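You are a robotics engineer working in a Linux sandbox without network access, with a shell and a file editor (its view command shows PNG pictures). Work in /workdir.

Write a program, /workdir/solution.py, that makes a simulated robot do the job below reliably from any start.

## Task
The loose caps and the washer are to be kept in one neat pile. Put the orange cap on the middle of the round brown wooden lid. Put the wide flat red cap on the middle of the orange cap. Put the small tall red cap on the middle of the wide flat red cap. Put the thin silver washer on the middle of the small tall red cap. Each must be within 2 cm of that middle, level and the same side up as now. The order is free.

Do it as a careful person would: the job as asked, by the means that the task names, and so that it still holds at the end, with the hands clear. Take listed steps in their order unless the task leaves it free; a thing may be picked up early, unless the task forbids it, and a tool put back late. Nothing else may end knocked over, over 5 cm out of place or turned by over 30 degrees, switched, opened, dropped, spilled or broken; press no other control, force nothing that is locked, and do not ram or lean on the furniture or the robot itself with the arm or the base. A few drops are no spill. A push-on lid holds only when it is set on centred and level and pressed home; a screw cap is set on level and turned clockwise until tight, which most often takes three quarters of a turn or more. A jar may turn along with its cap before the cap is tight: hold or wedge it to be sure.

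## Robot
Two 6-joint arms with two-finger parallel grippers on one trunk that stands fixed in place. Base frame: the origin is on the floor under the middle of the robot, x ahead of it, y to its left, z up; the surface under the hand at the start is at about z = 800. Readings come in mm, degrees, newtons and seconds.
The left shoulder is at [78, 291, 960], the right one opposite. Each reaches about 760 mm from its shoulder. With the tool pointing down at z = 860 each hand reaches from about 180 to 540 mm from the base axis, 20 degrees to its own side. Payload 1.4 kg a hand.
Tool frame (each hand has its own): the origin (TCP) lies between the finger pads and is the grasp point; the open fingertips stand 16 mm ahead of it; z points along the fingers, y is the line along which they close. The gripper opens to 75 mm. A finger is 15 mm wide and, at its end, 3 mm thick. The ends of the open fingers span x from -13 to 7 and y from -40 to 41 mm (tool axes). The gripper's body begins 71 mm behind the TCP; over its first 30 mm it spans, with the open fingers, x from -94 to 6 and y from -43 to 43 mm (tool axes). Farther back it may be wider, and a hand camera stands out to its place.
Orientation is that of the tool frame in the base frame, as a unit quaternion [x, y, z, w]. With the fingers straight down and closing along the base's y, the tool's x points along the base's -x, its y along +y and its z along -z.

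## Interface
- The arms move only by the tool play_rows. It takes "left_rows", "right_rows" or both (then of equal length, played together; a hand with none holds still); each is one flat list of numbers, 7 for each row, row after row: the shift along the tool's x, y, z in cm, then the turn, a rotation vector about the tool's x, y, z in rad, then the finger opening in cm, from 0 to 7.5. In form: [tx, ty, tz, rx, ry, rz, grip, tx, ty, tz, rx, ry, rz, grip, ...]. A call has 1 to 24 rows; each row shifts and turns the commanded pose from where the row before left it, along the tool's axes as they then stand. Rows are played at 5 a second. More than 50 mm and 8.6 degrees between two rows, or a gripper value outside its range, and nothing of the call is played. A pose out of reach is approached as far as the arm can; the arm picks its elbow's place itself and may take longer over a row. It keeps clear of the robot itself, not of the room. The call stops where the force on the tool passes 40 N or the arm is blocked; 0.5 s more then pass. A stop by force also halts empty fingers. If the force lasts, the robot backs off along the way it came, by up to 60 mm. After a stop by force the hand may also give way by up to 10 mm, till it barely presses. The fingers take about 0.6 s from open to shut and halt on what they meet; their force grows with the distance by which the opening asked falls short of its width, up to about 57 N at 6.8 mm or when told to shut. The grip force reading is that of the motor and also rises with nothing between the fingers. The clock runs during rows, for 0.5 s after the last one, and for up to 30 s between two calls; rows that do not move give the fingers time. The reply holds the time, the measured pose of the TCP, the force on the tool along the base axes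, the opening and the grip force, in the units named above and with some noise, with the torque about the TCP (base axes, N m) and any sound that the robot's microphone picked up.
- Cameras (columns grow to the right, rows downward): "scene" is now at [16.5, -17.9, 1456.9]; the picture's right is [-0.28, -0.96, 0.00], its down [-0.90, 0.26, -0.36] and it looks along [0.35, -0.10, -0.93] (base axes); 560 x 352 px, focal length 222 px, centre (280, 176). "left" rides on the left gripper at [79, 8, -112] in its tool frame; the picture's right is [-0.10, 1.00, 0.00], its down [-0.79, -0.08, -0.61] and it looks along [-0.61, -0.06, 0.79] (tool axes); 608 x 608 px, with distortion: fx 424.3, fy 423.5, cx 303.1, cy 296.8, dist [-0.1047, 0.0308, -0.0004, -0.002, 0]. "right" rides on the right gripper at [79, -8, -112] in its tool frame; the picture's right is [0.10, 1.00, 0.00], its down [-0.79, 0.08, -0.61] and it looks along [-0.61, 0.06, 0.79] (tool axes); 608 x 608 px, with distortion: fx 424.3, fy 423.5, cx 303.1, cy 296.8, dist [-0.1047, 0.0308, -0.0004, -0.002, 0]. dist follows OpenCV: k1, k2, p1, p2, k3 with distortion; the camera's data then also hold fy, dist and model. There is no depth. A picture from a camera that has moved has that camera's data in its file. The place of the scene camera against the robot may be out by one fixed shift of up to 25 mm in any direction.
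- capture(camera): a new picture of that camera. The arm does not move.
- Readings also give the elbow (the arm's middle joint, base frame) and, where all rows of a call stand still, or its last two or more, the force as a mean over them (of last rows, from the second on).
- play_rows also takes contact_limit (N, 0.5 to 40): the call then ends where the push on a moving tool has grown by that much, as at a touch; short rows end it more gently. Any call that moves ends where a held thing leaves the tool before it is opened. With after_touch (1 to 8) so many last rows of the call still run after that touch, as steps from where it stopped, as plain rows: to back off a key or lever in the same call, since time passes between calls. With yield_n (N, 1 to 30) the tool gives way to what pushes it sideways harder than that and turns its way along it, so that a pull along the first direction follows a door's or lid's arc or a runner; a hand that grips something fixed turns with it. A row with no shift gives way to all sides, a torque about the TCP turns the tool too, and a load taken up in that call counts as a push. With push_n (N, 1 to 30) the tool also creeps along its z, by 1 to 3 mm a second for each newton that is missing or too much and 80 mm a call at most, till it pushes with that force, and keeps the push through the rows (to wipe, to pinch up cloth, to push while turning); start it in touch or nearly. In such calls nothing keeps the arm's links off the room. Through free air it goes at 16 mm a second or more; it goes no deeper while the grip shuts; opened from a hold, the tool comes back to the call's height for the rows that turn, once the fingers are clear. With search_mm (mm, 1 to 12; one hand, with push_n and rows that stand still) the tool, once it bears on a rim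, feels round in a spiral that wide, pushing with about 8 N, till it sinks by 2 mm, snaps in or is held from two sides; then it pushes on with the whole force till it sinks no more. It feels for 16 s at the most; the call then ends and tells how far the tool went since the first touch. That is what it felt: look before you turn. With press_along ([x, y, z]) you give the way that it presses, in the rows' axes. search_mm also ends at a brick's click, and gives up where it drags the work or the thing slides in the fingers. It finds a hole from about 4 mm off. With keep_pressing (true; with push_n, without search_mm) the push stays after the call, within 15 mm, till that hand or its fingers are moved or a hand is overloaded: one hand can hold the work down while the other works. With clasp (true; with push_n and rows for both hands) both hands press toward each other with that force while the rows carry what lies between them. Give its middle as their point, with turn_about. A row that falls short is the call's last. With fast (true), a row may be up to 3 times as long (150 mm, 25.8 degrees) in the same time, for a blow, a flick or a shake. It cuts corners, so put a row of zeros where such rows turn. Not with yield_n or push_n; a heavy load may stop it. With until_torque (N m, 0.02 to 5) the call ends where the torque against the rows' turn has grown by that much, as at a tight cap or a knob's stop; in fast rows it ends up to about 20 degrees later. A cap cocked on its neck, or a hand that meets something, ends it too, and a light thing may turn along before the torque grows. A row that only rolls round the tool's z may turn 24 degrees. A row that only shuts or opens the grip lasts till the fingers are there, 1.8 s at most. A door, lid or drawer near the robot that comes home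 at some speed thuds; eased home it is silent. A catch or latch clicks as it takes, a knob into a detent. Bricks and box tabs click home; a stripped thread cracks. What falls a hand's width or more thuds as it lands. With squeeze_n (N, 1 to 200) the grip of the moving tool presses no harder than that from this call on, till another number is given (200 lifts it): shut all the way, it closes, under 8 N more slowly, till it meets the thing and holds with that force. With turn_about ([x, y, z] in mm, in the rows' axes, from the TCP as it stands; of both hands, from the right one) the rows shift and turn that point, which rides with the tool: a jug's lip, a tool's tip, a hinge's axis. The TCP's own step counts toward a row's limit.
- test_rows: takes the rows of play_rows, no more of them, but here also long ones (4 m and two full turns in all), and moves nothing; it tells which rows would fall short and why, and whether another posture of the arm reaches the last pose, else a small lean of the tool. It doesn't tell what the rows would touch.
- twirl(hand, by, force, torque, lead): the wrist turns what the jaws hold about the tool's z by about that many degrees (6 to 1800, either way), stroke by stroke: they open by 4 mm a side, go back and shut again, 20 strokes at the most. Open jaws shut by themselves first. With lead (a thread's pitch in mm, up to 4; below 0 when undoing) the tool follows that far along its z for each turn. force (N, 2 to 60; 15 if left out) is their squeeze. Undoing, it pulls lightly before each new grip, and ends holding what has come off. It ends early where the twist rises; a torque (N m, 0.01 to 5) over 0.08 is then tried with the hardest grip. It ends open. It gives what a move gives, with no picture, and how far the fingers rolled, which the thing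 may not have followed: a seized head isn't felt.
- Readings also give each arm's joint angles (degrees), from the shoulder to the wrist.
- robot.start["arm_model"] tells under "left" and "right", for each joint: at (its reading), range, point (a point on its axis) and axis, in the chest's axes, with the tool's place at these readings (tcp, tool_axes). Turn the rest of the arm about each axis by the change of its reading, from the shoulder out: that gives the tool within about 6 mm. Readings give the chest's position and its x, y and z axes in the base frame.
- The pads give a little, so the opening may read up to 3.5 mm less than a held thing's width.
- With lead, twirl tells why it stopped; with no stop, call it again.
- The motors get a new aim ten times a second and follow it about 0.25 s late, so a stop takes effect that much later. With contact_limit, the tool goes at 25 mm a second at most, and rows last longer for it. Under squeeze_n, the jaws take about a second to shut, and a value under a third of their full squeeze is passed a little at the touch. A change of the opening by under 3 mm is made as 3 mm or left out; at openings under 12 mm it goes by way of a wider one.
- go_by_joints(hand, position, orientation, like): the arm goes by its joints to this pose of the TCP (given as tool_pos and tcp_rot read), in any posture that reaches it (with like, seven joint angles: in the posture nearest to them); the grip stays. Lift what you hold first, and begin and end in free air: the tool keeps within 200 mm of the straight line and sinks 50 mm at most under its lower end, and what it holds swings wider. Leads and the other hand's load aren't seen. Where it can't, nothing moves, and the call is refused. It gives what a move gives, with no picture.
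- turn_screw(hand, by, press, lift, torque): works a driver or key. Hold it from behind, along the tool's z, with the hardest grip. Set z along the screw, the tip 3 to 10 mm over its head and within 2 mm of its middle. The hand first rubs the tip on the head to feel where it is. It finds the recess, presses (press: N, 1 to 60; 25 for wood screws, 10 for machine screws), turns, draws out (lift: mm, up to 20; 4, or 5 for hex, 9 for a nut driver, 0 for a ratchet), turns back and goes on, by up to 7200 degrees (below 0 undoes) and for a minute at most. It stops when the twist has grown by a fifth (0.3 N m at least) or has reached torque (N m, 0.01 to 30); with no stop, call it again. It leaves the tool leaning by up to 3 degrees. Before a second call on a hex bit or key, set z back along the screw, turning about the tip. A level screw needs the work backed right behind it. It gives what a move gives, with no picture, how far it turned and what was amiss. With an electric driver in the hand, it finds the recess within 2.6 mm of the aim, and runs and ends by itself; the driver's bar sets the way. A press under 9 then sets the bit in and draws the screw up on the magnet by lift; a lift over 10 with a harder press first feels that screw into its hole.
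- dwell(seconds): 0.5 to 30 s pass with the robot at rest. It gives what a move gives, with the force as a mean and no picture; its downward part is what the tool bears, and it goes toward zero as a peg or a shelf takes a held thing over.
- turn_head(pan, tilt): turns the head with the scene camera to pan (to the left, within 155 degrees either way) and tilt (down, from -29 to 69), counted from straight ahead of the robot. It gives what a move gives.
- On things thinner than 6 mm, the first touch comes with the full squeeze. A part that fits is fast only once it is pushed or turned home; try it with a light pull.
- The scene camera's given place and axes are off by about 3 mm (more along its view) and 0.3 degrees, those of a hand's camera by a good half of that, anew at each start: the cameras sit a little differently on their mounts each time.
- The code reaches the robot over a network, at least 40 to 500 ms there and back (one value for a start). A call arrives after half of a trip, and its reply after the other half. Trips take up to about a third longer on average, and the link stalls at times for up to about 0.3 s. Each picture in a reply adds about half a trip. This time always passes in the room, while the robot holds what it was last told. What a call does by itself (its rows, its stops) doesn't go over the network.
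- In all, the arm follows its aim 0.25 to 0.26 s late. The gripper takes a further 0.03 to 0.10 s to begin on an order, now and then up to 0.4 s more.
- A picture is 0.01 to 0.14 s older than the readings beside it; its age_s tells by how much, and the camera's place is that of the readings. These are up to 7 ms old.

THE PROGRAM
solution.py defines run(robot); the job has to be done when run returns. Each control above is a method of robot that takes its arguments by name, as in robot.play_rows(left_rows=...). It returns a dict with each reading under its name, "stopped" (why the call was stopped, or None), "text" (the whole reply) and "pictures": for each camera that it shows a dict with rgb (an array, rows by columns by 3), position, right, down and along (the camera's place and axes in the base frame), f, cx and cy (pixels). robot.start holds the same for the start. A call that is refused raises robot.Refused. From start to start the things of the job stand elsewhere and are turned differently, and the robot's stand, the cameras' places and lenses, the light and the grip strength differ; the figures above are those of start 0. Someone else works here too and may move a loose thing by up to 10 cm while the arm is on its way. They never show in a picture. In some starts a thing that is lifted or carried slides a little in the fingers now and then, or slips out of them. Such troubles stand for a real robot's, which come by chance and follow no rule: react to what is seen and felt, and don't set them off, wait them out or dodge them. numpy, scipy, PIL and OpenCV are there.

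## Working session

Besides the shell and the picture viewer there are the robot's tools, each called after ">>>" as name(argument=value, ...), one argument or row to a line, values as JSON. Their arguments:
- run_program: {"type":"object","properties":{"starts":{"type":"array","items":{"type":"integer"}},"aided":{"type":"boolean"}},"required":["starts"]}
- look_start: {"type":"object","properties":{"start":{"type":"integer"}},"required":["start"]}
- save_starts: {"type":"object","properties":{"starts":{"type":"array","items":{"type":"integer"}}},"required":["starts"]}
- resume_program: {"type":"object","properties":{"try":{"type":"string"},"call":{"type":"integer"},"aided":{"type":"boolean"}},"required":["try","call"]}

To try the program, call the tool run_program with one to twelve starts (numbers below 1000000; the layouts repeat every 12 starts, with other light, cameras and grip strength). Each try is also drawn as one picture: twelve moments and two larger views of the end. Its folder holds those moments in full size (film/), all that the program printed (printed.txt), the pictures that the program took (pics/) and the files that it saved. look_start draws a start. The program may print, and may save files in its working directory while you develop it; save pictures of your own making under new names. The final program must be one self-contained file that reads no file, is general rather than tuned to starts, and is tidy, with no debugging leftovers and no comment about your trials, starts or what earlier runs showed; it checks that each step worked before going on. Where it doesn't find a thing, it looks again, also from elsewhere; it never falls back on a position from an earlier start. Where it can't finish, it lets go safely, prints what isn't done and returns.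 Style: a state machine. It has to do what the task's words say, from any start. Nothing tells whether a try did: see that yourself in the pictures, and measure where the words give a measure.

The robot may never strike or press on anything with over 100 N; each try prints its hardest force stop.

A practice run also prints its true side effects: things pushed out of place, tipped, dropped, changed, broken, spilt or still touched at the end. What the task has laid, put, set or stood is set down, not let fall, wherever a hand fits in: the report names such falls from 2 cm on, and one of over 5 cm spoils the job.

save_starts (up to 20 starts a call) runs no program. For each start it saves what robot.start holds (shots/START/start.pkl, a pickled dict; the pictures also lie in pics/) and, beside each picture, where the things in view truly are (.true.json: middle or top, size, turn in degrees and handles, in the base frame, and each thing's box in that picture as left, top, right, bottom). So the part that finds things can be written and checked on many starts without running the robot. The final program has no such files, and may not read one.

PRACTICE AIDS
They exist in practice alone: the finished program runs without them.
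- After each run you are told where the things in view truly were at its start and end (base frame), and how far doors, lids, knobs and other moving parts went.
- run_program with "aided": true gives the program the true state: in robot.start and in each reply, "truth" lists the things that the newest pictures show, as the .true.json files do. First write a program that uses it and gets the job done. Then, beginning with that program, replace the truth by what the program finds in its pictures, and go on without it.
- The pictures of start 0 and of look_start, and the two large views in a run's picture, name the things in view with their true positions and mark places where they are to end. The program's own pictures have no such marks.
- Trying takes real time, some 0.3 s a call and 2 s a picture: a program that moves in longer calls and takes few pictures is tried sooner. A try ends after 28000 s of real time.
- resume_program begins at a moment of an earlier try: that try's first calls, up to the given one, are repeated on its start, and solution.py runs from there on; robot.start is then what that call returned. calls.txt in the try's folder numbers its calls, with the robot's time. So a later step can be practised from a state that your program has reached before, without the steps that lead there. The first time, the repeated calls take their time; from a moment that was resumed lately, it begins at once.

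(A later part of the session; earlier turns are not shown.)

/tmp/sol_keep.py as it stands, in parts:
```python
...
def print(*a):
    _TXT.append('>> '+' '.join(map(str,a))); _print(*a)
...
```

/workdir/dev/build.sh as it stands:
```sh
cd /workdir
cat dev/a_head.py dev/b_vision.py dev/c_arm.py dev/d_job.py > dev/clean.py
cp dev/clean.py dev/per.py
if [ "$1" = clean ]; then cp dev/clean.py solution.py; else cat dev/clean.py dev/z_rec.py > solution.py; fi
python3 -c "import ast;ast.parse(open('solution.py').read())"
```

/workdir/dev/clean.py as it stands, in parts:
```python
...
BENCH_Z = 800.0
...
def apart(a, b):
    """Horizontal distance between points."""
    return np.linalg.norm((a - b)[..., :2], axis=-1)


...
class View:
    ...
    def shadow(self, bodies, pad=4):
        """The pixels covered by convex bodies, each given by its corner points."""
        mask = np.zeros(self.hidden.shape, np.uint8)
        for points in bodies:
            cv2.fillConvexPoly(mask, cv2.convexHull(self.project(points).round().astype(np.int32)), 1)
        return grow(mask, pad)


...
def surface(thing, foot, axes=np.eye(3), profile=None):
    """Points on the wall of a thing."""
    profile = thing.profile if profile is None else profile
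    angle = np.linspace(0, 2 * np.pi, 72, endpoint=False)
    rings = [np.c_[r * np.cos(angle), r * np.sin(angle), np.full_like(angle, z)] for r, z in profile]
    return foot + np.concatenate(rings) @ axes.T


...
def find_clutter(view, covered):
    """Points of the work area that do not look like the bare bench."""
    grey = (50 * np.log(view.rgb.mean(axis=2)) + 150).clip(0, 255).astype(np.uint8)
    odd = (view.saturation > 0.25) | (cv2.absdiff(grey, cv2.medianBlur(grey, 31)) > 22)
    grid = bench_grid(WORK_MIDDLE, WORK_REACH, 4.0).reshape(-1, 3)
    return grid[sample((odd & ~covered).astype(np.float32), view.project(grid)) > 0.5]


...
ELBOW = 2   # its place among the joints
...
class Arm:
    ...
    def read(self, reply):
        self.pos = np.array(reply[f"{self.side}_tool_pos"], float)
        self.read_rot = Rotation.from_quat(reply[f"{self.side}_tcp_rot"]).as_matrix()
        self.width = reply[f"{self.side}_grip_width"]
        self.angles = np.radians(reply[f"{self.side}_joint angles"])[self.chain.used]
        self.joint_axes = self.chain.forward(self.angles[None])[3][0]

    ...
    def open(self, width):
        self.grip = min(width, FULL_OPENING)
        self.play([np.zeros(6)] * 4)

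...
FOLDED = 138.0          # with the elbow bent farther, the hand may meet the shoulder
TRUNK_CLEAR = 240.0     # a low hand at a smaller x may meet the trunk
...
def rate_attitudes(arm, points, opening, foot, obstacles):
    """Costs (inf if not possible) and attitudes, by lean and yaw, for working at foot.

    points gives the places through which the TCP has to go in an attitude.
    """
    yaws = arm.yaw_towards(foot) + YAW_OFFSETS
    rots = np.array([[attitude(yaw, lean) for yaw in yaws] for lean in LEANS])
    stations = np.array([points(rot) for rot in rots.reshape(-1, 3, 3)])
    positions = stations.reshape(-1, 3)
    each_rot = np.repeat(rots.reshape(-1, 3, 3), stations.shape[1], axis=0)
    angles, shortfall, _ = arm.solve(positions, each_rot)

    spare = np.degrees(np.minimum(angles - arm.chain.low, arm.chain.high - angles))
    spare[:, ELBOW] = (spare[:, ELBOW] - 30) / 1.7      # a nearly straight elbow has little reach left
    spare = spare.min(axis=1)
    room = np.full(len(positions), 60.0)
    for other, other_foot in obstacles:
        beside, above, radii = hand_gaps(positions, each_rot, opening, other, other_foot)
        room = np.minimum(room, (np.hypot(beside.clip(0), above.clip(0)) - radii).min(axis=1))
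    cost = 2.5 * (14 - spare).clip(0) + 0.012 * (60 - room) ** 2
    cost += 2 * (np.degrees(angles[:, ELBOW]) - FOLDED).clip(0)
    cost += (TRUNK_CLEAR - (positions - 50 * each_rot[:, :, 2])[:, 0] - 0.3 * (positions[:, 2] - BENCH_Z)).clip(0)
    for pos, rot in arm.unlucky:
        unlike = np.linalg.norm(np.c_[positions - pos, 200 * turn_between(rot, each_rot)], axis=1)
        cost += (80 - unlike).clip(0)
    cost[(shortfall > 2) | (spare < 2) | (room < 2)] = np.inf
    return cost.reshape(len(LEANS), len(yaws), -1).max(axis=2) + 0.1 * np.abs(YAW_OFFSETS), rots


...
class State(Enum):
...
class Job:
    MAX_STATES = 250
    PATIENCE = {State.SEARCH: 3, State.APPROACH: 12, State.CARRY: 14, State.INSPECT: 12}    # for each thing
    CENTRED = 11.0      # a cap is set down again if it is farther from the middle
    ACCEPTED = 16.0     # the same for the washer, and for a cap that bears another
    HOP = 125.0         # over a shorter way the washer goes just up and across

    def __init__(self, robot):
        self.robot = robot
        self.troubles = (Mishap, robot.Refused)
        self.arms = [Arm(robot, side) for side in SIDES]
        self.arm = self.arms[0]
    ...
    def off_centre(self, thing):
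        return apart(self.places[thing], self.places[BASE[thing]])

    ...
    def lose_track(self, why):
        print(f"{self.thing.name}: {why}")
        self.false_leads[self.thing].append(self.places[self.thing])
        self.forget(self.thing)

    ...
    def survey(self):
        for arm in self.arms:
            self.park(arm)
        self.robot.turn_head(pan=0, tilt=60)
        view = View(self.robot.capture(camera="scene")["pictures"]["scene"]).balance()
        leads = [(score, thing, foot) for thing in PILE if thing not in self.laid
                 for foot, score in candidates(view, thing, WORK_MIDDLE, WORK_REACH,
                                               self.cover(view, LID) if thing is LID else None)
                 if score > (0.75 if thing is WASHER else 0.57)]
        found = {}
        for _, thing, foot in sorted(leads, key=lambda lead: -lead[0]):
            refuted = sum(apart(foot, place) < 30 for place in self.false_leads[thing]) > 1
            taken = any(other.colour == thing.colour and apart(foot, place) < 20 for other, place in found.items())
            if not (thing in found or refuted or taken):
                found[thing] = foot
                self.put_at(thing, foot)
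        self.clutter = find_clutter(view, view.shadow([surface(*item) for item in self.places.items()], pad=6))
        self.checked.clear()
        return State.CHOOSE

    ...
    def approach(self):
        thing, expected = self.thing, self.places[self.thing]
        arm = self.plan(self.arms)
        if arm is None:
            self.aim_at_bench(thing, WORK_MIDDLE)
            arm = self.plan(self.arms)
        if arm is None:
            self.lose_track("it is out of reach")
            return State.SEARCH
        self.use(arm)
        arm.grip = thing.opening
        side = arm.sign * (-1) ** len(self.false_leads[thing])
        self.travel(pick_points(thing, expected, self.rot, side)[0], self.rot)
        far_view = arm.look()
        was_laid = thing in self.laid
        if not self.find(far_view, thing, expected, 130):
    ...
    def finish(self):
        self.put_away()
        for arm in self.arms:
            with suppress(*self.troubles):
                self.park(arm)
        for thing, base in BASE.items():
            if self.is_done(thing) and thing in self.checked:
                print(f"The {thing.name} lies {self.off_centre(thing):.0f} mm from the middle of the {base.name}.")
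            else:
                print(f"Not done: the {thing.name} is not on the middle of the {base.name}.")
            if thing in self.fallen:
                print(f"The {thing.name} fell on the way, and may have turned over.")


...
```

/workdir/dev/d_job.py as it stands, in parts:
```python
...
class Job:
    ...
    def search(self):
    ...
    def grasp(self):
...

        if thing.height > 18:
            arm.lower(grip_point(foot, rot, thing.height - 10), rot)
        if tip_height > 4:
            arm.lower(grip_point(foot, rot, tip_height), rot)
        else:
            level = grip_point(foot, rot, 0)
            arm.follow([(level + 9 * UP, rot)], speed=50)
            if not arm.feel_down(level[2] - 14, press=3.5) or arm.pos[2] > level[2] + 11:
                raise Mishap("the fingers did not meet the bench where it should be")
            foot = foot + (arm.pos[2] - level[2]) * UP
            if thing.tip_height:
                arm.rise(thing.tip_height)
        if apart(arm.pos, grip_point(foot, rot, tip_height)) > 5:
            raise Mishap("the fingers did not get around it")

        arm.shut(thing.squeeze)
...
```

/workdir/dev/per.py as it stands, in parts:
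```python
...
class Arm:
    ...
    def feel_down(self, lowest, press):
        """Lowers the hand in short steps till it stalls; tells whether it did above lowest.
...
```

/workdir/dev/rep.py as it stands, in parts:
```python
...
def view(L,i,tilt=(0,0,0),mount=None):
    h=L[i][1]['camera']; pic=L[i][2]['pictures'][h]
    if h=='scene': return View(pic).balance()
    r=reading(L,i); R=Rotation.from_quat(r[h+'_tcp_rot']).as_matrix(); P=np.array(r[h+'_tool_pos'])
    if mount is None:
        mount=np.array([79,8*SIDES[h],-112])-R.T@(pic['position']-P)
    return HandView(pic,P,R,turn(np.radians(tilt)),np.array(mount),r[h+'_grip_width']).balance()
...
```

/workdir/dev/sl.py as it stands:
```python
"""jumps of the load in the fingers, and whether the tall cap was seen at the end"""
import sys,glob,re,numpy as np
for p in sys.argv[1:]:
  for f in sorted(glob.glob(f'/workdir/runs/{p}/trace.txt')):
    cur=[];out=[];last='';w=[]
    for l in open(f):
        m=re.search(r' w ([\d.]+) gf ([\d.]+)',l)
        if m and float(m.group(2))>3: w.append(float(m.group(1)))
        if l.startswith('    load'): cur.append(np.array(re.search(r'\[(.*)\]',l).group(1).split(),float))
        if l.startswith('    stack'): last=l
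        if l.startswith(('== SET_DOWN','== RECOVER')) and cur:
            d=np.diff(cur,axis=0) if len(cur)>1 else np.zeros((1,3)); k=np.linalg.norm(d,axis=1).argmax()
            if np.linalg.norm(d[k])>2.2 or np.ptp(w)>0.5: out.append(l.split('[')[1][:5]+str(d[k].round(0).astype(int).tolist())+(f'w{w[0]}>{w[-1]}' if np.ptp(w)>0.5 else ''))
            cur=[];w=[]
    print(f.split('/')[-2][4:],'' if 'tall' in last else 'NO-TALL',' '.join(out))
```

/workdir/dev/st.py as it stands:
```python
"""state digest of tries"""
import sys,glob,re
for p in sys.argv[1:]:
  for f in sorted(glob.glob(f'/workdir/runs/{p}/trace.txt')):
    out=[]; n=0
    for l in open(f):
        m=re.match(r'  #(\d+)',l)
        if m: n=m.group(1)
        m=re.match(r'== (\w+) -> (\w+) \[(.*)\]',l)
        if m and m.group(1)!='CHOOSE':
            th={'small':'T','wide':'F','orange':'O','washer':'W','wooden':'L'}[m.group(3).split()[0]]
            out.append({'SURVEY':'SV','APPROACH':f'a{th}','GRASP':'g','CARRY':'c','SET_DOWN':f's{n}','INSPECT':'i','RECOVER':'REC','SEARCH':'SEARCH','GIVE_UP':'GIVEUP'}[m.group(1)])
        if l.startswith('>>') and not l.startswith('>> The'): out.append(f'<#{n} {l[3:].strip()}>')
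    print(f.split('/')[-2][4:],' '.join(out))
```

```bash
cd /workdir; python3 - <<'E'
def sub(path, pairs):
    s=open(path).read()
    for a,b in pairs:
        assert s.count(a)==1,(path,s.count(a),a)
        s=s.replace(a,b)
    open(path,'w').write(s)
sub('dev/c_arm.py',[
("""    cost = 2.5 * (14 - spare).clip(0) + 0.012 * (60 - room) ** 2
    cost += 2 * (np.degrees(angles[:, ELBOW]) - FOLDED).clip(0)
    cost += (TRUNK_CLEAR - (positions - 50 * each_rot[:, :, 2])[:, 0] - 0.3 * (positions[:, 2] - BENCH_Z)).clip(0)
""","""    from_trunk = positions[:, 0] - 50 * each_rot[:, 0, 2] + 0.3 * (positions[:, 2] - BENCH_Z)
    cost = (2.5 * (14 - spare).clip(0) + 0.012 * (60 - room) ** 2 + (TRUNK_CLEAR - from_trunk).clip(0)
            + 2 * (np.degrees(angles[:, ELBOW]) - FOLDED).clip(0))
"""),
])
sub('dev/d_job.py',[
("""            taken = any(other.colour == thing.colour and apart(foot, place) < 20 for other, place in found.items())
""","""            taken = any(other.colour == thing.colour and apart(foot, found[other]) < 20 for other in found)
"""),
("""        self.clutter = find_clutter(view, view.shadow([surface(*item) for item in self.places.items()], pad=6))
""","""        known = view.shadow([surface(*item) for item in self.places.items()], pad=6)
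        self.clutter = find_clutter(view, known)
"""),
("""                print(f"The {thing.name} lies {self.off_centre(thing):.0f} mm from the middle of the {base.name}.")
""","""                print(f"The {thing.name} is on the {base.name}, {self.off_centre(thing):.0f} mm off its middle.")
"""),
("""self.lose_track("it is out of reach")""","""self.lose_track("no hand can take it where it seems to be")"""),
("""    PATIENCE = {State.SEARCH: 3, State.APPROACH: 12, State.CARRY: 14, State.INSPECT: 12}    # for each thing
""","""    # How often a state may come round for one thing before that thing is given up.
    PATIENCE = {State.SEARCH: 3, State.APPROACH: 12, State.CARRY: 14, State.INSPECT: 12}
"""),
])
E
sh dev/build.sh; awk 'length>112{print FILENAME": "FNR": "length}' dev/clean.py; python3 dev/t20.py | diff - /tmp/new.txt; sed -n '/def run(self)/,/# ---- looking/p' dev/d_job.py | head -30
```

```text
dev/clean.py: 1315: 113
    def run(self):
        state, visits = State.SURVEY, Counter()
        while state is not State.FINISH and sum(visits.values()) < self.MAX_STATES:
            visits[state, self.thing] += 1
            if visits[state, self.thing] > self.PATIENCE.get(state, np.inf):
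                state = State.GIVE_UP
            try:
                state = getattr(self, state.name.lower())()
            except self.troubles as trouble:
                print(f"{self.thing.name}: {trouble}")
                state = State.RECOVER
        self.finish()

    # ---- what is where

    def stack(self, thing):
        """The things that lie on each other together with this one, from below."""
        low = high = PILE.index(thing)
        while PILE[low] in self.laid:
            low -= 1
        while high + 1 < len(PILE) and PILE[high + 1] in self.laid:
            high += 1
        return PILE[low:high + 1]

    def riders(self, thing):
        stack = self.stack(thing)
        return stack[stack.index(thing) + 1:]

    def top_of(self, thing):
        return self.places[thing] + thing.height * UP
```

>>> run_program(
  starts=[312,313,314,315,316,317,318,319,320,321,322,323],
)

```text
start 312: the program ran to its end; ended at 208 s after 145 calls; force stops 0; side effects: none; picture: runs/018_start312/film.png
truly, at the start (base frame, mm): lid middle [500.0, -50.0, 823.0], turned -90.0 degrees; wooden lid middle [315.0, 65.0, 819.0], turned 80.0 degrees; tin cap middle [440.0, 200.0, 806.0], turned -90.0 degrees; lid middle [480.0, 90.0, 811.0], turned -90.0 degrees; washer middle [342.0, -246.0, 801.0], turned 25.0 degrees; brake pad middle [538.0, -355.0, 806.0], turned -120.0 degrees; screwdriver middle [581.0, -216.0, 810.0], turned 150.0 degrees; flake of brake lining middle [548.0, 395.0, 801.0], turned -82.0 degrees; oily cotton waste middle [639.0, 273.0, 819.0]; flanged cup middle [711.0, -65.0, 905.0], turned -82.0 degrees; valve body middle [711.0, -65.0, 841.0], turned -70.0 degrees
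truly, at the end (base frame, mm): lid middle [313.0, 64.0, 861.0], turned -64.0 degrees; wooden lid middle [315.0, 65.0, 819.0], turned 80.0 degrees; tin cap middle [310.0, 65.0, 889.0], turned -118.0 degrees; lid middle [311.0, 66.0, 906.0], turned -73.0 degrees; washer middle [311.0, 67.0, 919.0], turned 59.0 degrees; brake pad middle [538.0, -355.0, 806.0], turned -120.0 degrees; wire brush middle [515.0, -550.0, 820.0], turned -86.0 degrees; pale cotton waste middle [616.0, 474.0, 825.0]; nut middle [614.0, -565.0, 818.0], turned -50.0 degrees; degreaser spray middle [540.0, -750.0, 935.0], turned -70.0 degrees
truly, parts that move: degreaser spray trigger turns from 0 (shut) to 20 (open) degrees: -0 at the start, -0 to -0 on the way, -0 at the end
The orange cap is on the wooden lid, 2 mm off its middle.
The wide flat red cap is on the orange cap, 3 mm off its middle.
The small tall red cap is on the wide flat red cap, 3 mm off its middle.
The washer is on the small tall red cap, 2 mm off its middle.

start 313: the program ran to its end; ended at 295 s after 166 calls; force stops 0; side effects: none; picture: runs/018_start313/film.png
truly, at the start (base frame, mm): lid middle [500.0, -100.0, 823.0], turned -90.0 degrees; wooden lid middle [302.0, -151.0, 819.0], turned 26.0 degrees; tin cap middle [440.0, 150.0, 806.0], turned -90.0 degrees; lid middle [480.0, 40.0, 811.0], turned -90.0 degrees; washer middle [416.0, -89.0, 801.0], turned -38.0 degrees; oily cotton waste middle [639.0, 223.0, 819.0]; brake pad middle [538.0, -405.0, 806.0], turned -120.0 degrees; screwdriver middle [581.0, -266.0, 810.0], turned 150.0 degrees; flanged cup middle [711.0, -115.0, 905.0], turned -82.0 degrees
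truly, at the end (base frame, mm): lid middle [298.0, -153.0, 861.0], turned -84.0 degrees; wooden lid middle [302.0, -151.0, 819.0], turned 26.0 degrees; tin cap middle [296.0, -153.0, 889.0], turned -130.0 degrees; lid middle [299.0, -152.0, 906.0], turned -78.0 degrees; washer middle [299.0, -152.0, 919.0], turned -17.0 degrees; brake pad middle [538.0, -405.0, 806.0], turned -120.0 degrees; wire brush middle [515.0, -600.0, 820.0], turned -86.0 degrees; pale cotton waste middle [616.0, 424.0, 825.0]; degreaser spray trigger middle [527.0, -766.0, 1025.0], turned to -0.0 degrees (shut 0.0, open 20.0); screwdriver middle [581.0, -266.0, 810.0], turned 150.0 degrees; nut middle [614.0, -615.0, 818.0], turned -50.0 degrees
truly, parts that move: degreaser spray trigger turns from 0 (shut) to 20 (open) degrees: -0 at the start, -0 to -0 on the way, -0 at the end
washer: the fingers shut to 0 mm
The orange cap is on the wooden lid, 3 mm off its middle.
The wide flat red cap is on the orange cap, 1 mm off its middle.
The small tall red cap is on the wide flat red cap, 3 mm off its middle.
The washer is on the small tall red cap, 1 mm off its middle.

start 314: the program ran to its end; ended at 252 s after 182 calls; force stops 0; side effects: none; picture: runs/018_start314/film.png
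truly, at the start (base frame, mm): lid middle [550.0, -50.0, 823.0], turned -90.0 degrees; wooden lid middle [321.0, 28.0, 819.0], turned -18.0 degrees; tin cap middle [490.0, 200.0, 806.0], turned -90.0 degrees; lid middle [530.0, 90.0, 811.0], turned -90.0 degrees; washer middle [343.0, -148.0, 801.0], turned 19.0 degrees; brake pad middle [588.0, -355.0, 806.0], turned -120.0 degrees; screwdriver middle [631.0, -216.0, 810.0], turned 150.0 degrees; oily cotton waste middle [689.0, 273.0, 819.0]
truly, at the end (base frame, mm): lid middle [320.0, 25.0, 861.0], turned -69.0 degrees; wooden lid middle [321.0, 28.0, 819.0], turned -18.0 degrees; tin cap middle [319.0, 25.0, 889.0], turned -137.0 degrees; lid middle [320.0, 27.0, 906.0], turned -9.0 degrees; washer middle [319.0, 27.0, 919.0], turned 33.0 degrees; brake pad middle [588.0, -355.0, 806.0], turned -120.0 degrees; wire brush middle [565.0, -550.0, 820.0], turned -86.0 degrees; degreaser spray trigger middle [577.0, -716.0, 1025.0], turned to -0.0 degrees (shut 0.0, open 20.0); pale cotton waste middle [666.0, 474.0, 825.0]
truly, parts that move: degreaser spray trigger turns from 0 (shut) to 20 (open) degrees: -0 at the start, -0 to -0 on the way, -0 at the end
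washer: it is not where it was
The orange cap is on the wooden lid, 3 mm off its middle.
The wide flat red cap is on the orange cap, 2 mm off its middle.
The small tall red cap is on the wide flat red cap, 4 mm off its middle.
The washer is on the small tall red cap, 4 mm off its middle.

start 315: the program ran to its end; ended at 199 s after 142 calls; force stops 0; side effects: none; picture: runs/018_start315/film.png
truly, at the start (base frame, mm): lid middle [500.0, -100.0, 823.0], turned -90.0 degrees; wooden lid middle [283.0, 82.0, 819.0], turned -180.0 degrees; tin cap middle [440.0, 150.0, 806.0], turned -90.0 degrees; lid middle [480.0, 40.0, 811.0], turned -90.0 degrees; washer middle [408.0, -226.0, 801.0], turned 158.0 degrees; brake pad middle [538.0, -405.0, 806.0], turned -120.0 degrees; wire brush middle [515.0, -600.0, 820.0], turned -86.0 degrees; flake of brake lining middle [548.0, 346.0, 801.0], turned -82.0 degrees; degreaser spray middle [540.0, -800.0, 935.0], turned -70.0 degrees
truly, at the end (base frame, mm): lid middle [281.0, 79.0, 861.0], turned -39.0 degrees; wooden lid middle [283.0, 82.0, 819.0], turned -180.0 degrees; tin cap middle [280.0, 79.0, 889.0], turned -113.0 degrees; lid middle [280.0, 82.0, 906.0], turned -25.0 degrees; washer middle [279.0, 82.0, 919.0], turned -163.0 degrees; brake pad middle [538.0, -405.0, 806.0], turned -120.0 degrees; wire brush middle [515.0, -600.0, 820.0], turned -86.0 degrees; pale cotton waste middle [616.0, 424.0, 825.0]; screwdriver middle [581.0, -266.0, 810.0], turned 150.0 degrees; nut middle [614.0, -615.0, 818.0], turned -50.0 degrees
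truly, parts that move: degreaser spray trigger turns from 0 (shut) to 20 (open) degrees: -0 at the start, -0 to -0 on the way, -0 at the end
The orange cap is on the wooden lid, 4 mm off its middle.
The wide flat red cap is on the orange cap, 2 mm off its middle.
The small tall red cap is on the wide flat red cap, 3 mm off its middle.
The washer is on the small tall red cap, 3 mm off its middle.

start 316: the program ran to its end; ended at 203 s after 151 calls; force stops 0; side effects: none; picture: runs/018_start316/film.png
truly, at the start (base frame, mm): lid middle [500.0, -100.0, 823.0], turned -90.0 degrees; wooden lid middle [275.0, 54.0, 819.0], turned -9.0 degrees; tin cap middle [440.0, 150.0, 806.0], turned -90.0 degrees; lid middle [480.0, 40.0, 811.0], turned -90.0 degrees; washer middle [338.0, -183.0, 801.0], turned 42.0 degrees; brake pad middle [538.0, -405.0, 806.0], turned -120.0 degrees; screwdriver middle [581.0, -266.0, 810.0], turned 150.0 degrees; flanged cup middle [711.0, -115.0, 905.0], turned -82.0 degrees
truly, at the end (base frame, mm): lid middle [272.0, 53.0, 861.0], turned -56.0 degrees; wooden lid middle [275.0, 54.0, 819.0], turned -9.0 degrees; tin cap middle [270.0, 53.0, 889.0], turned -117.0 degrees; lid middle [270.0, 55.0, 906.0], turned 1.0 degrees; washer middle [270.0, 54.0, 919.0], turned 69.0 degrees; brake pad middle [538.0, -405.0, 806.0], turned -120.0 degrees; wire brush middle [515.0, -600.0, 820.0], turned -86.0 degrees; pale cotton waste middle [616.0, 424.0, 825.0]; degreaser spray trigger middle [527.0, -766.0, 1025.0], turned to -0.0 degrees (shut 0.0, open 20.0); screwdriver middle [581.0, -266.0, 810.0], turned 150.0 degrees; nut middle [614.0, -615.0, 818.0], turned -50.0 degrees
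truly, parts that move: degreaser spray trigger turns from 0 (shut) to 20 (open) degrees: -0 at the start, -0 to -0 on the way, -0 at the end
The orange cap is on the wooden lid, 3 mm off its middle.
The wide flat red cap is on the orange cap, 2 mm off its middle.
The small tall red cap is on the wide flat red cap, 4 mm off its middle.
The washer is on the small tall red cap, 5 mm off its middle.

start 317: the program ran to its end; ended at 232 s after 149 calls; force stops 0; side effects: none; picture: runs/018_start317/film.png
truly, at the start (base frame, mm): lid middle [500.0, -150.0, 823.0], turned -90.0 degrees; wooden lid middle [295.0, 62.0, 819.0], turned -13.0 degrees; tin cap middle [440.0, 100.0, 806.0], turned -90.0 degrees; lid middle [480.0, -10.0, 811.0], turned -90.0 degrees; washer middle [399.0, -189.0, 801.0], turned 32.0 degrees; brake pad middle [538.0, -455.0, 806.0], turned -120.0 degrees; wire brush middle [515.0, -650.0, 820.0], turned -86.0 degrees; oily cotton waste middle [639.0, 173.0, 819.0]
truly, at the end (base frame, mm): lid middle [296.0, 63.0, 861.0], turned -50.0 degrees; wooden lid middle [295.0, 62.0, 819.0], turned -13.0 degrees; tin cap middle [295.0, 61.0, 889.0], turned -180.0 degrees; lid middle [299.0, 66.0, 906.0], turned -87.0 degrees; washer middle [299.0, 66.0, 919.0], turned 47.0 degrees; brake pad middle [538.0, -455.0, 806.0], turned -120.0 degrees; wire brush middle [515.0, -650.0, 820.0], turned -86.0 degrees; pale cotton waste middle [616.0, 374.0, 825.0]; screwdriver middle [581.0, -316.0, 810.0], turned 150.0 degrees
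The orange cap is on the wooden lid, 1 mm off its middle.
The wide flat red cap is on the orange cap, 1 mm off its middle.
The small tall red cap is on the wide flat red cap, 7 mm off its middle.
The washer is on the small tall red cap, 3 mm off its middle.

start 318: the program ran to its end; ended at 265 s after 152 calls; force stops 0; side effects: none; picture: runs/018_start318/film.png
truly, at the start (base frame, mm): lid middle [500.0, -150.0, 823.0], turned -90.0 degrees; wooden lid middle [307.0, -19.0, 819.0], turned -47.0 degrees; tin cap middle [440.0, 100.0, 806.0], turned -90.0 degrees; lid middle [480.0, -10.0, 811.0], turned -90.0 degrees; washer middle [274.0, -252.0, 801.0], turned 147.0 degrees; brake pad middle [538.0, -455.0, 806.0], turned -120.0 degrees; oily cotton waste middle [639.0, 173.0, 819.0]; screwdriver middle [581.0, -316.0, 810.0], turned 150.0 degrees; flanged cup middle [711.0, -165.0, 905.0], turned -82.0 degrees
truly, at the end (base frame, mm): lid middle [307.0, -19.0, 861.0], turned -58.0 degrees; wooden lid middle [307.0, -19.0, 819.0], turned -47.0 degrees; tin cap middle [305.0, -20.0, 889.0], turned -129.0 degrees; lid middle [306.0, -20.0, 906.0], turned 85.0 degrees; washer middle [307.0, -21.0, 919.0], turned -97.0 degrees; brake pad middle [538.0, -455.0, 806.0], turned -120.0 degrees; wire brush middle [515.0, -650.0, 820.0], turned -86.0 degrees; pale cotton waste middle [616.0, 374.0, 825.0]; screwdriver middle [581.0, -316.0, 810.0], turned 150.0 degrees
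The orange cap is on the wooden lid, 0 mm off its middle.
The wide flat red cap is on the orange cap, 1 mm off its middle.
The small tall red cap is on the wide flat red cap, 0 mm off its middle.
The washer is on the small tall red cap, 2 mm off its middle.

start 319: the program ran to its end; ended at 187 s after 145 calls; force stops 0; side effects: none; picture: runs/018_start319/film.png
truly, at the start (base frame, mm): lid middle [500.0, -150.0, 823.0], turned -90.0 degrees; wooden lid middle [262.0, -96.0, 819.0], turned -99.0 degrees; tin cap middle [440.0, 100.0, 806.0], turned -90.0 degrees; lid middle [480.0, -10.0, 811.0], turned -90.0 degrees; washer middle [417.0, -152.0, 801.0], turned 103.0 degrees; brake pad middle [538.0, -455.0, 806.0], turned -120.0 degrees; screwdriver middle [581.0, -316.0, 810.0], turned 150.0 degrees; flanged cup middle [711.0, -165.0, 905.0], turned -82.0 degrees; valve body middle [710.0, -165.0, 841.0], turned -70.0 degrees; oily cotton waste middle [639.0, 173.0, 819.0]; brake pad middle [665.0, -428.0, 806.0], turned 173.0 degrees
truly, at the end (base frame, mm): lid middle [259.0, -98.0, 861.0], turned -52.0 degrees; wooden lid middle [262.0, -96.0, 819.0], turned -99.0 degrees; tin cap middle [258.0, -96.0, 889.0], turned -124.0 degrees; lid middle [258.0, -94.0, 906.0], turned -66.0 degrees; washer middle [259.0, -94.0, 919.0], turned 145.0 degrees; brake pad middle [538.0, -455.0, 806.0], turned -120.0 degrees; wire brush middle [515.0, -650.0, 820.0], turned -86.0 degrees; pale cotton waste middle [616.0, 374.0, 825.0]; screwdriver middle [581.0, -316.0, 810.0], turned 150.0 degrees
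The orange cap is on the wooden lid, 3 mm off its middle.
The wide flat red cap is on the orange cap, 4 mm off its middle.
The small tall red cap is on the wide flat red cap, 4 mm off its middle.
The washer is on the small tall red cap, 2 mm off its middle.

start 320: the program ran to its end; ended at 213 s after 144 calls; force stops 0; side effects: none; picture: runs/018_start320/film.png
truly, at the start (base frame, mm): lid middle [500.0, -150.0, 823.0], turned -90.0 degrees; wooden lid middle [338.0, -40.0, 819.0], turned -62.0 degrees; tin cap middle [440.0, 100.0, 806.0], turned -90.0 degrees; lid middle [480.0, -10.0, 811.0], turned -90.0 degrees; washer middle [288.0, -288.0, 801.0], turned 128.0 degrees; brake pad middle [538.0, -455.0, 806.0], turned -120.0 degrees; screwdriver middle [581.0, -316.0, 810.0], turned 150.0 degrees; flanged cup middle [711.0, -165.0, 905.0], turned -82.0 degrees; oily cotton waste middle [639.0, 173.0, 819.0]; valve body middle [710.0, -165.0, 841.0], turned -70.0 degrees; brake pad middle [665.0, -428.0, 806.0], turned 173.0 degrees
truly, at the end (base frame, mm): lid middle [337.0, -41.0, 861.0], turned -63.0 degrees; wooden lid middle [338.0, -40.0, 819.0], turned -62.0 degrees; tin cap middle [335.0, -41.0, 889.0], turned -140.0 degrees; lid middle [336.0, -42.0, 906.0], turned -161.0 degrees; washer middle [335.0, -41.0, 919.0], turned 64.0 degrees; brake pad middle [538.0, -455.0, 806.0], turned -120.0 degrees; pale cotton waste middle [616.0, 374.0, 825.0]; wire brush middle [515.0, -650.0, 820.0], turned -86.0 degrees; screwdriver middle [581.0, -316.0, 810.0], turned 150.0 degrees
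The orange cap is on the wooden lid, 1 mm off its middle.
The wide flat red cap is on the orange cap, 1 mm off its middle.
The small tall red cap is on the wide flat red cap, 1 mm off its middle.
The washer is on the small tall red cap, 1 mm off its middle.

start 321: the program ran to its end; ended at 199 s after 147 calls; force stops 0; side effects: none; picture: runs/018_start321/film.png
truly, at the start (base frame, mm): lid middle [500.0, -150.0, 823.0], turned -90.0 degrees; wooden lid middle [345.0, -74.0, 819.0], turned 38.0 degrees; tin cap middle [440.0, 100.0, 806.0], turned -90.0 degrees; lid middle [480.0, -10.0, 811.0], turned -90.0 degrees; washer middle [258.0, -219.0, 801.0], turned -96.0 degrees; brake pad middle [538.0, -455.0, 806.0], turned -120.0 degrees; wire brush middle [515.0, -650.0, 820.0], turned -86.0 degrees; flake of brake lining middle [548.0, 295.0, 801.0], turned -82.0 degrees; oily cotton waste middle [639.0, 173.0, 819.0]; degreaser spray trigger middle [527.0, -816.0, 1025.0], turned to -0.0 degrees (shut 0.0, open 20.0)
truly, at the end (base frame, mm): lid middle [344.0, -75.0, 861.0], turned -70.0 degrees; wooden lid middle [345.0, -74.0, 819.0], turned 38.0 degrees; tin cap middle [343.0, -75.0, 889.0], turned -114.0 degrees; lid middle [343.0, -73.0, 906.0], turned -174.0 degrees; washer middle [343.0, -73.0, 919.0], turned -76.0 degrees; brake pad middle [538.0, -455.0, 806.0], turned -120.0 degrees; pale cotton waste middle [616.0, 374.0, 825.0]; wire brush middle [515.0, -650.0, 820.0], turned -86.0 degrees; screwdriver middle [581.0, -316.0, 810.0], turned 150.0 degrees
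truly, parts that move: degreaser spray trigger turns from 0 (shut) to 20 (open) degrees: -0 at the start, -0 to -0 on the way, -0 at the end
The orange cap is on the wooden lid, 2 mm off its middle.
The wide flat red cap is on the orange cap, 2 mm off its middle.
The small tall red cap is on the wide flat red cap, 3 mm off its middle.
The washer is on the small tall red cap, 3 mm off its middle.

start 322: the program ran to its end; ended at 232 s after 153 calls; force stops 0; side effects: none; picture: runs/018_start322/film.png
truly, at the start (base frame, mm): lid middle [550.0, -50.0, 823.0], turned -90.0 degrees; wooden lid middle [326.0, 50.0, 819.0], turned 132.0 degrees; tin cap middle [490.0, 200.0, 806.0], turned -90.0 degrees; lid middle [530.0, 90.0, 811.0], turned -90.0 degrees; washer middle [482.0, -170.0, 801.0], turned -89.0 degrees; brake pad middle [588.0, -355.0, 806.0], turned -120.0 degrees; screwdriver middle [631.0, -216.0, 810.0], turned 150.0 degrees; flake of brake lining middle [598.0, 395.0, 801.0], turned -82.0 degrees; oily cotton waste middle [689.0, 273.0, 819.0]
truly, at the end (base frame, mm): lid middle [323.0, 48.0, 861.0], turned -51.0 degrees; wooden lid middle [326.0, 50.0, 819.0], turned 132.0 degrees; tin cap middle [322.0, 50.0, 889.0], turned -121.0 degrees; lid middle [325.0, 53.0, 906.0], turned -92.0 degrees; washer middle [324.0, 54.0, 919.0], turned -61.0 degrees; wire brush middle [565.0, -550.0, 820.0], turned -86.0 degrees; brake pad middle [588.0, -355.0, 806.0], turned -120.0 degrees
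truly, parts that move: degreaser spray trigger turns from 0 (shut) to 20 (open) degrees: -0 at the start, -0 to -0 on the way, -0 at the end
The orange cap is on the wooden lid, 3 mm off its middle.
The wide flat red cap is on the orange cap, 4 mm off its middle.
The small tall red cap is on the wide flat red cap, 5 mm off its middle.
The washer is on the small tall red cap, 2 mm off its middle.

start 323: the program ran to its end; ended at 211 s after 147 calls; force stops 0; side effects: none; picture: runs/018_start323/film.png
truly, at the start (base frame, mm): lid middle [550.0, -100.0, 823.0], turned -90.0 degrees; wooden lid middle [387.0, -4.0, 819.0], turned 81.0 degrees; tin cap middle [490.0, 150.0, 806.0], turned -90.0 degrees; lid middle [530.0, 40.0, 811.0], turned -90.0 degrees; washer middle [373.0, -253.0, 801.0], turned 17.0 degrees; brake pad middle [588.0, -405.0, 806.0], turned -120.0 degrees
truly, at the end (base frame, mm): lid middle [386.0, -4.0, 861.0], turned -71.0 degrees; wooden lid middle [387.0, -4.0, 819.0], turned 81.0 degrees; tin cap middle [387.0, -7.0, 889.0], turned -114.0 degrees; lid middle [387.0, -4.0, 906.0], turned -46.0 degrees; washer middle [386.0, -4.0, 919.0], turned 40.0 degrees; brake pad middle [588.0, -405.0, 806.0], turned -120.0 degrees; wire brush middle [565.0, -600.0, 820.0], turned -86.0 degrees
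The orange cap is on the wooden lid, 1 mm off its middle.
The wide flat red cap is on the orange cap, 2 mm off its middle.
The small tall red cap is on the wide flat red cap, 4 mm off its middle.
The washer is on the small tall red cap, 4 mm off its middle.
```

```bash
cd /workdir; python3 dev/st.py '018_start31[34]'; python3 dev/sl.py '018_*' | grep -v '^start...  $'; grep -n '' runs/018_start313/trace.txt | cut -c1-170 | awk '/== APPROACH -> GRASP \[washer\]/{c++; p=1} p{print} /== GRASP|== RECOVER/{p=0}' | cut -d: -f2- ; echo; grep -B12 -A3 'not where' runs/018_start314/trace.txt | cut -c1-170;  grep 'fit washer\|plan' runs/018_start314/trace.txt | head -14
```

```text
start313 SV aT g c s29 aW <#45 washer: the fingers shut to 0 mm> REC SV aW g c s78 i aO g c s102 i aF g c s134 i aT g c s163 i
start314 SV aT g c s29 aW <#37 washer: it is not where it was> aW SV aT g c s67 aW g c s92 i aO g c s120 i aF g c s151 i aT g c s179 i
start312  washe[2, 0, -4]
start314  small[2, 0, 4]
start315  washe[-1, 1, -2]
start317  washe[0, 0, -2] wide [-2, 1, 0]
start320  wide [4, 0, 1]w51.9>49.8
start322  small[1, 0, -2] washe[2, -1, -3] orang[1, 0, -5]
== APPROACH -> GRASP [washer]
  #36 t71.1 r n24 [415.3, -83.1, 826.6] w 40.0 gf 0.0 Fz -1.1 
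  #37 t73.5 r n7 [415.3, -83.1, 822.4] w 40.0 gf 0.1 Fz -0.5 
      err [-1.8  2.3 -2.8] [-0.2  0.5 -0.2] 
  #38 capture {'camera': 'right'}
    fit washer [410.8 -86.  796.7] d [ 0.7  2.4 -0. ] 1.00 1.00
  #39 t75.3 r n1 [410.5, -86.8, 824.3] w 40.0 gf 0.0 Fz 0.3 
      err [-0.3 -0.8 -0.9] [-0.1  0.3  0.4] 
  #40 capture {'camera': 'right'}
    fit washer [411.6 -86.8 796.7] d [ 1.8  0.1 -0. ] 1.00 1.00
  #41 t77.0 r n1 [409.7, -88.8, 820.0] w 40.0 gf 0.0 Fz 0.3 
      err [-1.9 -2.  -1.7] [-0.2 -0.1 -0.2] 
  #42 t78.2 r n1 [411.5, -87.1, 818.3] w 40.0 gf 0.0 Fz 0.9 
      err [1.8 1.7 1.8] [ 0.4 -0.4  0.2] 
  #43 t79.2 r n1 [412.5, -86.5, 817.6] w 40.0 gf 0.1 Fz 0.5 
      err [1.  0.6 2.8] [ 0.2 -0.3  0. ] 
  #44 t80.2 r n1 [411.1, -87.0, 817.8] w 40.0 gf 0.0 Fz -0.2 
  #45 t84.5 r n6 [411.4, -87.2, 819.1] w 0.0 gf 0.0 Fz 0.3 
>> washer: the fingers shut to 0 mm
  #46 t86.3 r n4 [410.8, -87.9, 819.2] w 40.0 gf 0.0 Fz -0.9 
  #47 t88.1 r n5 [411.5, -87.0, 858.7] w 40.0 gf 0.0 Fz -1.8 
      err [ 0.7  0.9 -0.5] [-0.2 -0.   0.2] 
== RECOVER -> SURVEY [washer]
== APPROACH -> GRASP [washer]
  #57 t120.6 r n24 [412.3, -84.3, 838.2] w 39.1 gf 0.1 Fz 1.4 
  #58 t124.6 r n16 [410.4, -87.7, 822.8] w 39.1 gf 0.0 Fz -1.0 
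      err [-0.6 -0.1 -0.9] [0.2 0.2 0.4] 
  #59 capture {'camera': 'right'}
    fit washer [417.5 -88.9 799.3] d [-0.5 -0.4  4.1] 1.00 1.00
  #60 t126.4 r n1 [419.6, -88.4, 832.8] w 39.1 gf 0.0 Fz 0.5 
      err [2.1 0.5 5. ] [ 0.4 -0.5 -0.3] 
  #61 capture {'camera': 'right'}
    fit washer [418.1 -88.7 798.3] d [-0.5  1.2 -1. ] 1.00 1.00
  #62 t128.2 r n2 [417.8, -89.0, 821.9] w 39.1 gf 0.1 Fz 1.2 
      err [-0.3 -0.3 -1.4] [-0.1 -0.1  0.2] 
  #63 t129.2 r n1 [417.6, -89.2, 819.0] w 39.1 gf 0.2 Fz 2.1 
      err [-0.2 -0.2  0.6] [-0.  -0.  -0.1] 
  #64 t130.3 r n1 [417.4, -89.0, 817.1] w 39.1 gf 0.0 Fz 2.5 
      err [-0.2  0.2  1.6] [0.  0.  0.1] 
  #65 t131.4 r n1 [417.4, -88.8, 816.8] w 39.1 gf 0.1 Fz 5.2 
      err [0.  0.2 3.2] [-0. -0.  0.] 
  #66 t132.4 r n1 [417.2, -88.9, 817.1] w 39.1 gf 0.0 Fz 2.2 
  #67 t135.4 r n6 [417.8, -88.7, 817.1] w 23.2 gf 9.2 Fz 1.8 
  #68 t136.6 r n2 [413.9, -90.8, 824.5] w 23.2 gf 9.3 Fz -1.6 
      err [-3.9 -2.1 -4.6] [-0.9  0.9 -0. ] 
  #69 capture {'camera': 'right'}
    fit washer [412.8 -91.9 805.3] d [-1.1 -0.8 -3.2] 0.81 0.99
    load [ 0.6 -0.9 19.2]
== GRASP -> CARRY [washer]

== APPROACH -> APPROACH [washer]
    plan right lean 5 yaw 44.1 goal [ 378.6 -112.6  826.3] small tall red cap
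  #36 t59.5 r n5 [372.1, -177.7, 916.6] w 40.0 gf 0.1 Fz -2.7 
      err [-0.5  0.4 -1.4] [-0.1  0.4 -0.1] 
  #37 capture {'camera': 'right'}
    fit tall [377.2 -97.  797.7] d [ 7.6  6.6 -6.6] 0.68 0.98
    stack small tall red cap seen ['small tall red cap']
    fit wooden [313.5  39.6 792. ] d [ 9.6 11.  -6.2] 0.49 1.00
    stack wooden lid seen ['wooden lid']
    fit washer [ 370.  -106.   819.5] d [-1.6  0.6 -0.2] 0.17 0.26
    fit washer [374.2 -94.8 802.6] d [-1.3 -1.   2.6] 0.19 0.28
    fit washer [459.8 -96.6 809. ] d [-7.7 -4.9  9. ] 0.38 0.38
>> washer: it is not where it was
== APPROACH -> SURVEY [washer]
  #38 t65.0 r n21 [249.9, -428.7, 1001.7] w 74.9 gf 0.2 Fz -1.5 
      err [-0.1  1.3  1.7] [-0.1 -0.2  0.2] 
    plan left lean 25 yaw -23.7 goal [ 395. -110.  800.] washer
    plan left lean 20 yaw -24.7 goal [ 395. -110.  800.] washer
    fit washer [ 341.5 -159.2  804.4] d [-2.5  2.8  4.4] 1.00 1.00
    plan right lean 0 yaw 41.6 goal [ 378.6 -112.6  826.3] small tall red cap
    fit washer [ 347.5 -139.8  794.9] d [ 2.   3.4 -5.1] 1.00 1.00
    plan right lean 5 yaw 44.1 goal [ 378.6 -112.6  826.3] small tall red cap
    fit washer [ 370.  -106.   819.5] d [-1.6  0.6 -0.2] 0.17 0.26
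    fit washer [374.2 -94.8 802.6] d [-1.3 -1.   2.6] 0.19 0.28
    fit washer [459.8 -96.6 809. ] d [-7.7 -4.9  9. ] 0.38 0.38
    plan right lean 0 yaw -30.7 goal [ 340. -175.  800.] washer
    plan right lean 0 yaw -57.2 goal [ 340. -175.  800.] washer
    fit washer [ 302.2 -215.8  795.2] d [ 2.2  2.2 -4.8] 1.00 1.00
    plan right lean 0 yaw 64.2 goal [ 327.6 -162.4  817.1] small tall red cap
    fit washer [ 302.  -206.6  795.9] d [ 1.8  3.2 -4.1] 1.00 1.00
```

```bash
cd /workdir; python3 - <<'E'
def sub(path, pairs):
    s=open(path).read()
    for a,b in pairs:
        assert s.count(a)==1,(path,s.count(a),a)
        s=s.replace(a,b)
    open(path,'w').write(s)
sub('dev/d_job.py',[
("arm.feel_down(level[2] - 14, press=3.5)","arm.feel_down(level[2] - 14, press=6.0)"),
("""                print(f"The {thing.name} is on the {base.name}, {self.off_centre(thing):.0f} mm off its middle.")
""","""                print(f"The {thing.name} is on the {base.name}, {self.off_centre(thing):.0f} mm off centre.")
"""),
])
E
sh dev/build.sh; cat > dev/res.py <<'E'
"""washer and cap grips: the bench touch, and how far the hand moved till the fingers were shut"""
import glob,re,numpy as np,sys,collections
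D=collections.defaultdict(list)
for f in sorted(sum((glob.glob(f'/workdir/runs/{p}/trace.txt') for p in sys.argv[1:]),[])):
    on=False
    for l in open(f):
        if l.startswith('== APPROACH -> GRASP'): on=True; th=l.split('[')[1][:5]; P=[]
        elif on and l.startswith('  #') and ' w ' in l:
            p=np.array(re.search(r'\[(.*?)\]',l).group(1).split(),float); P.append(np.r_[p,float(re.search(r'Fz (\S+)',l).group(1))])
            if ' n6 ' in l and float(re.search(r' w (\S+)',l).group(1))<dict(washe=30,wide=56).get(th.strip(),0) and len(P)>3:
                on=False; D[th].append((f.split('/')[-2],np.r_[P[-4][2]-P[-3][2],P[-3][3],P[-1][:3]-P[-3][:3]]))
        elif l.startswith('== '): on=False
for th,v in D.items():
    a=np.array([x[1] for x in v]); print(th,len(a),'last step, Fz, then dx dy dz'); print(np.percentile(a,[0,10,50,90,100],axis=0).round(1))
E
python3 dev/res.py '01[2378]_*'
```

```text
Traceback (most recent call last):
  File "/workdir/dev/res.py", line 9, in <module>
    p=np.array(re.search(r'\[(.*?)\]',l).group(1).split(),float); P.append(np.r_[p,float(re.search(r'Fz (\S+)',l).group(1))])
ValueError: could not convert string to float: '479.0,'
```

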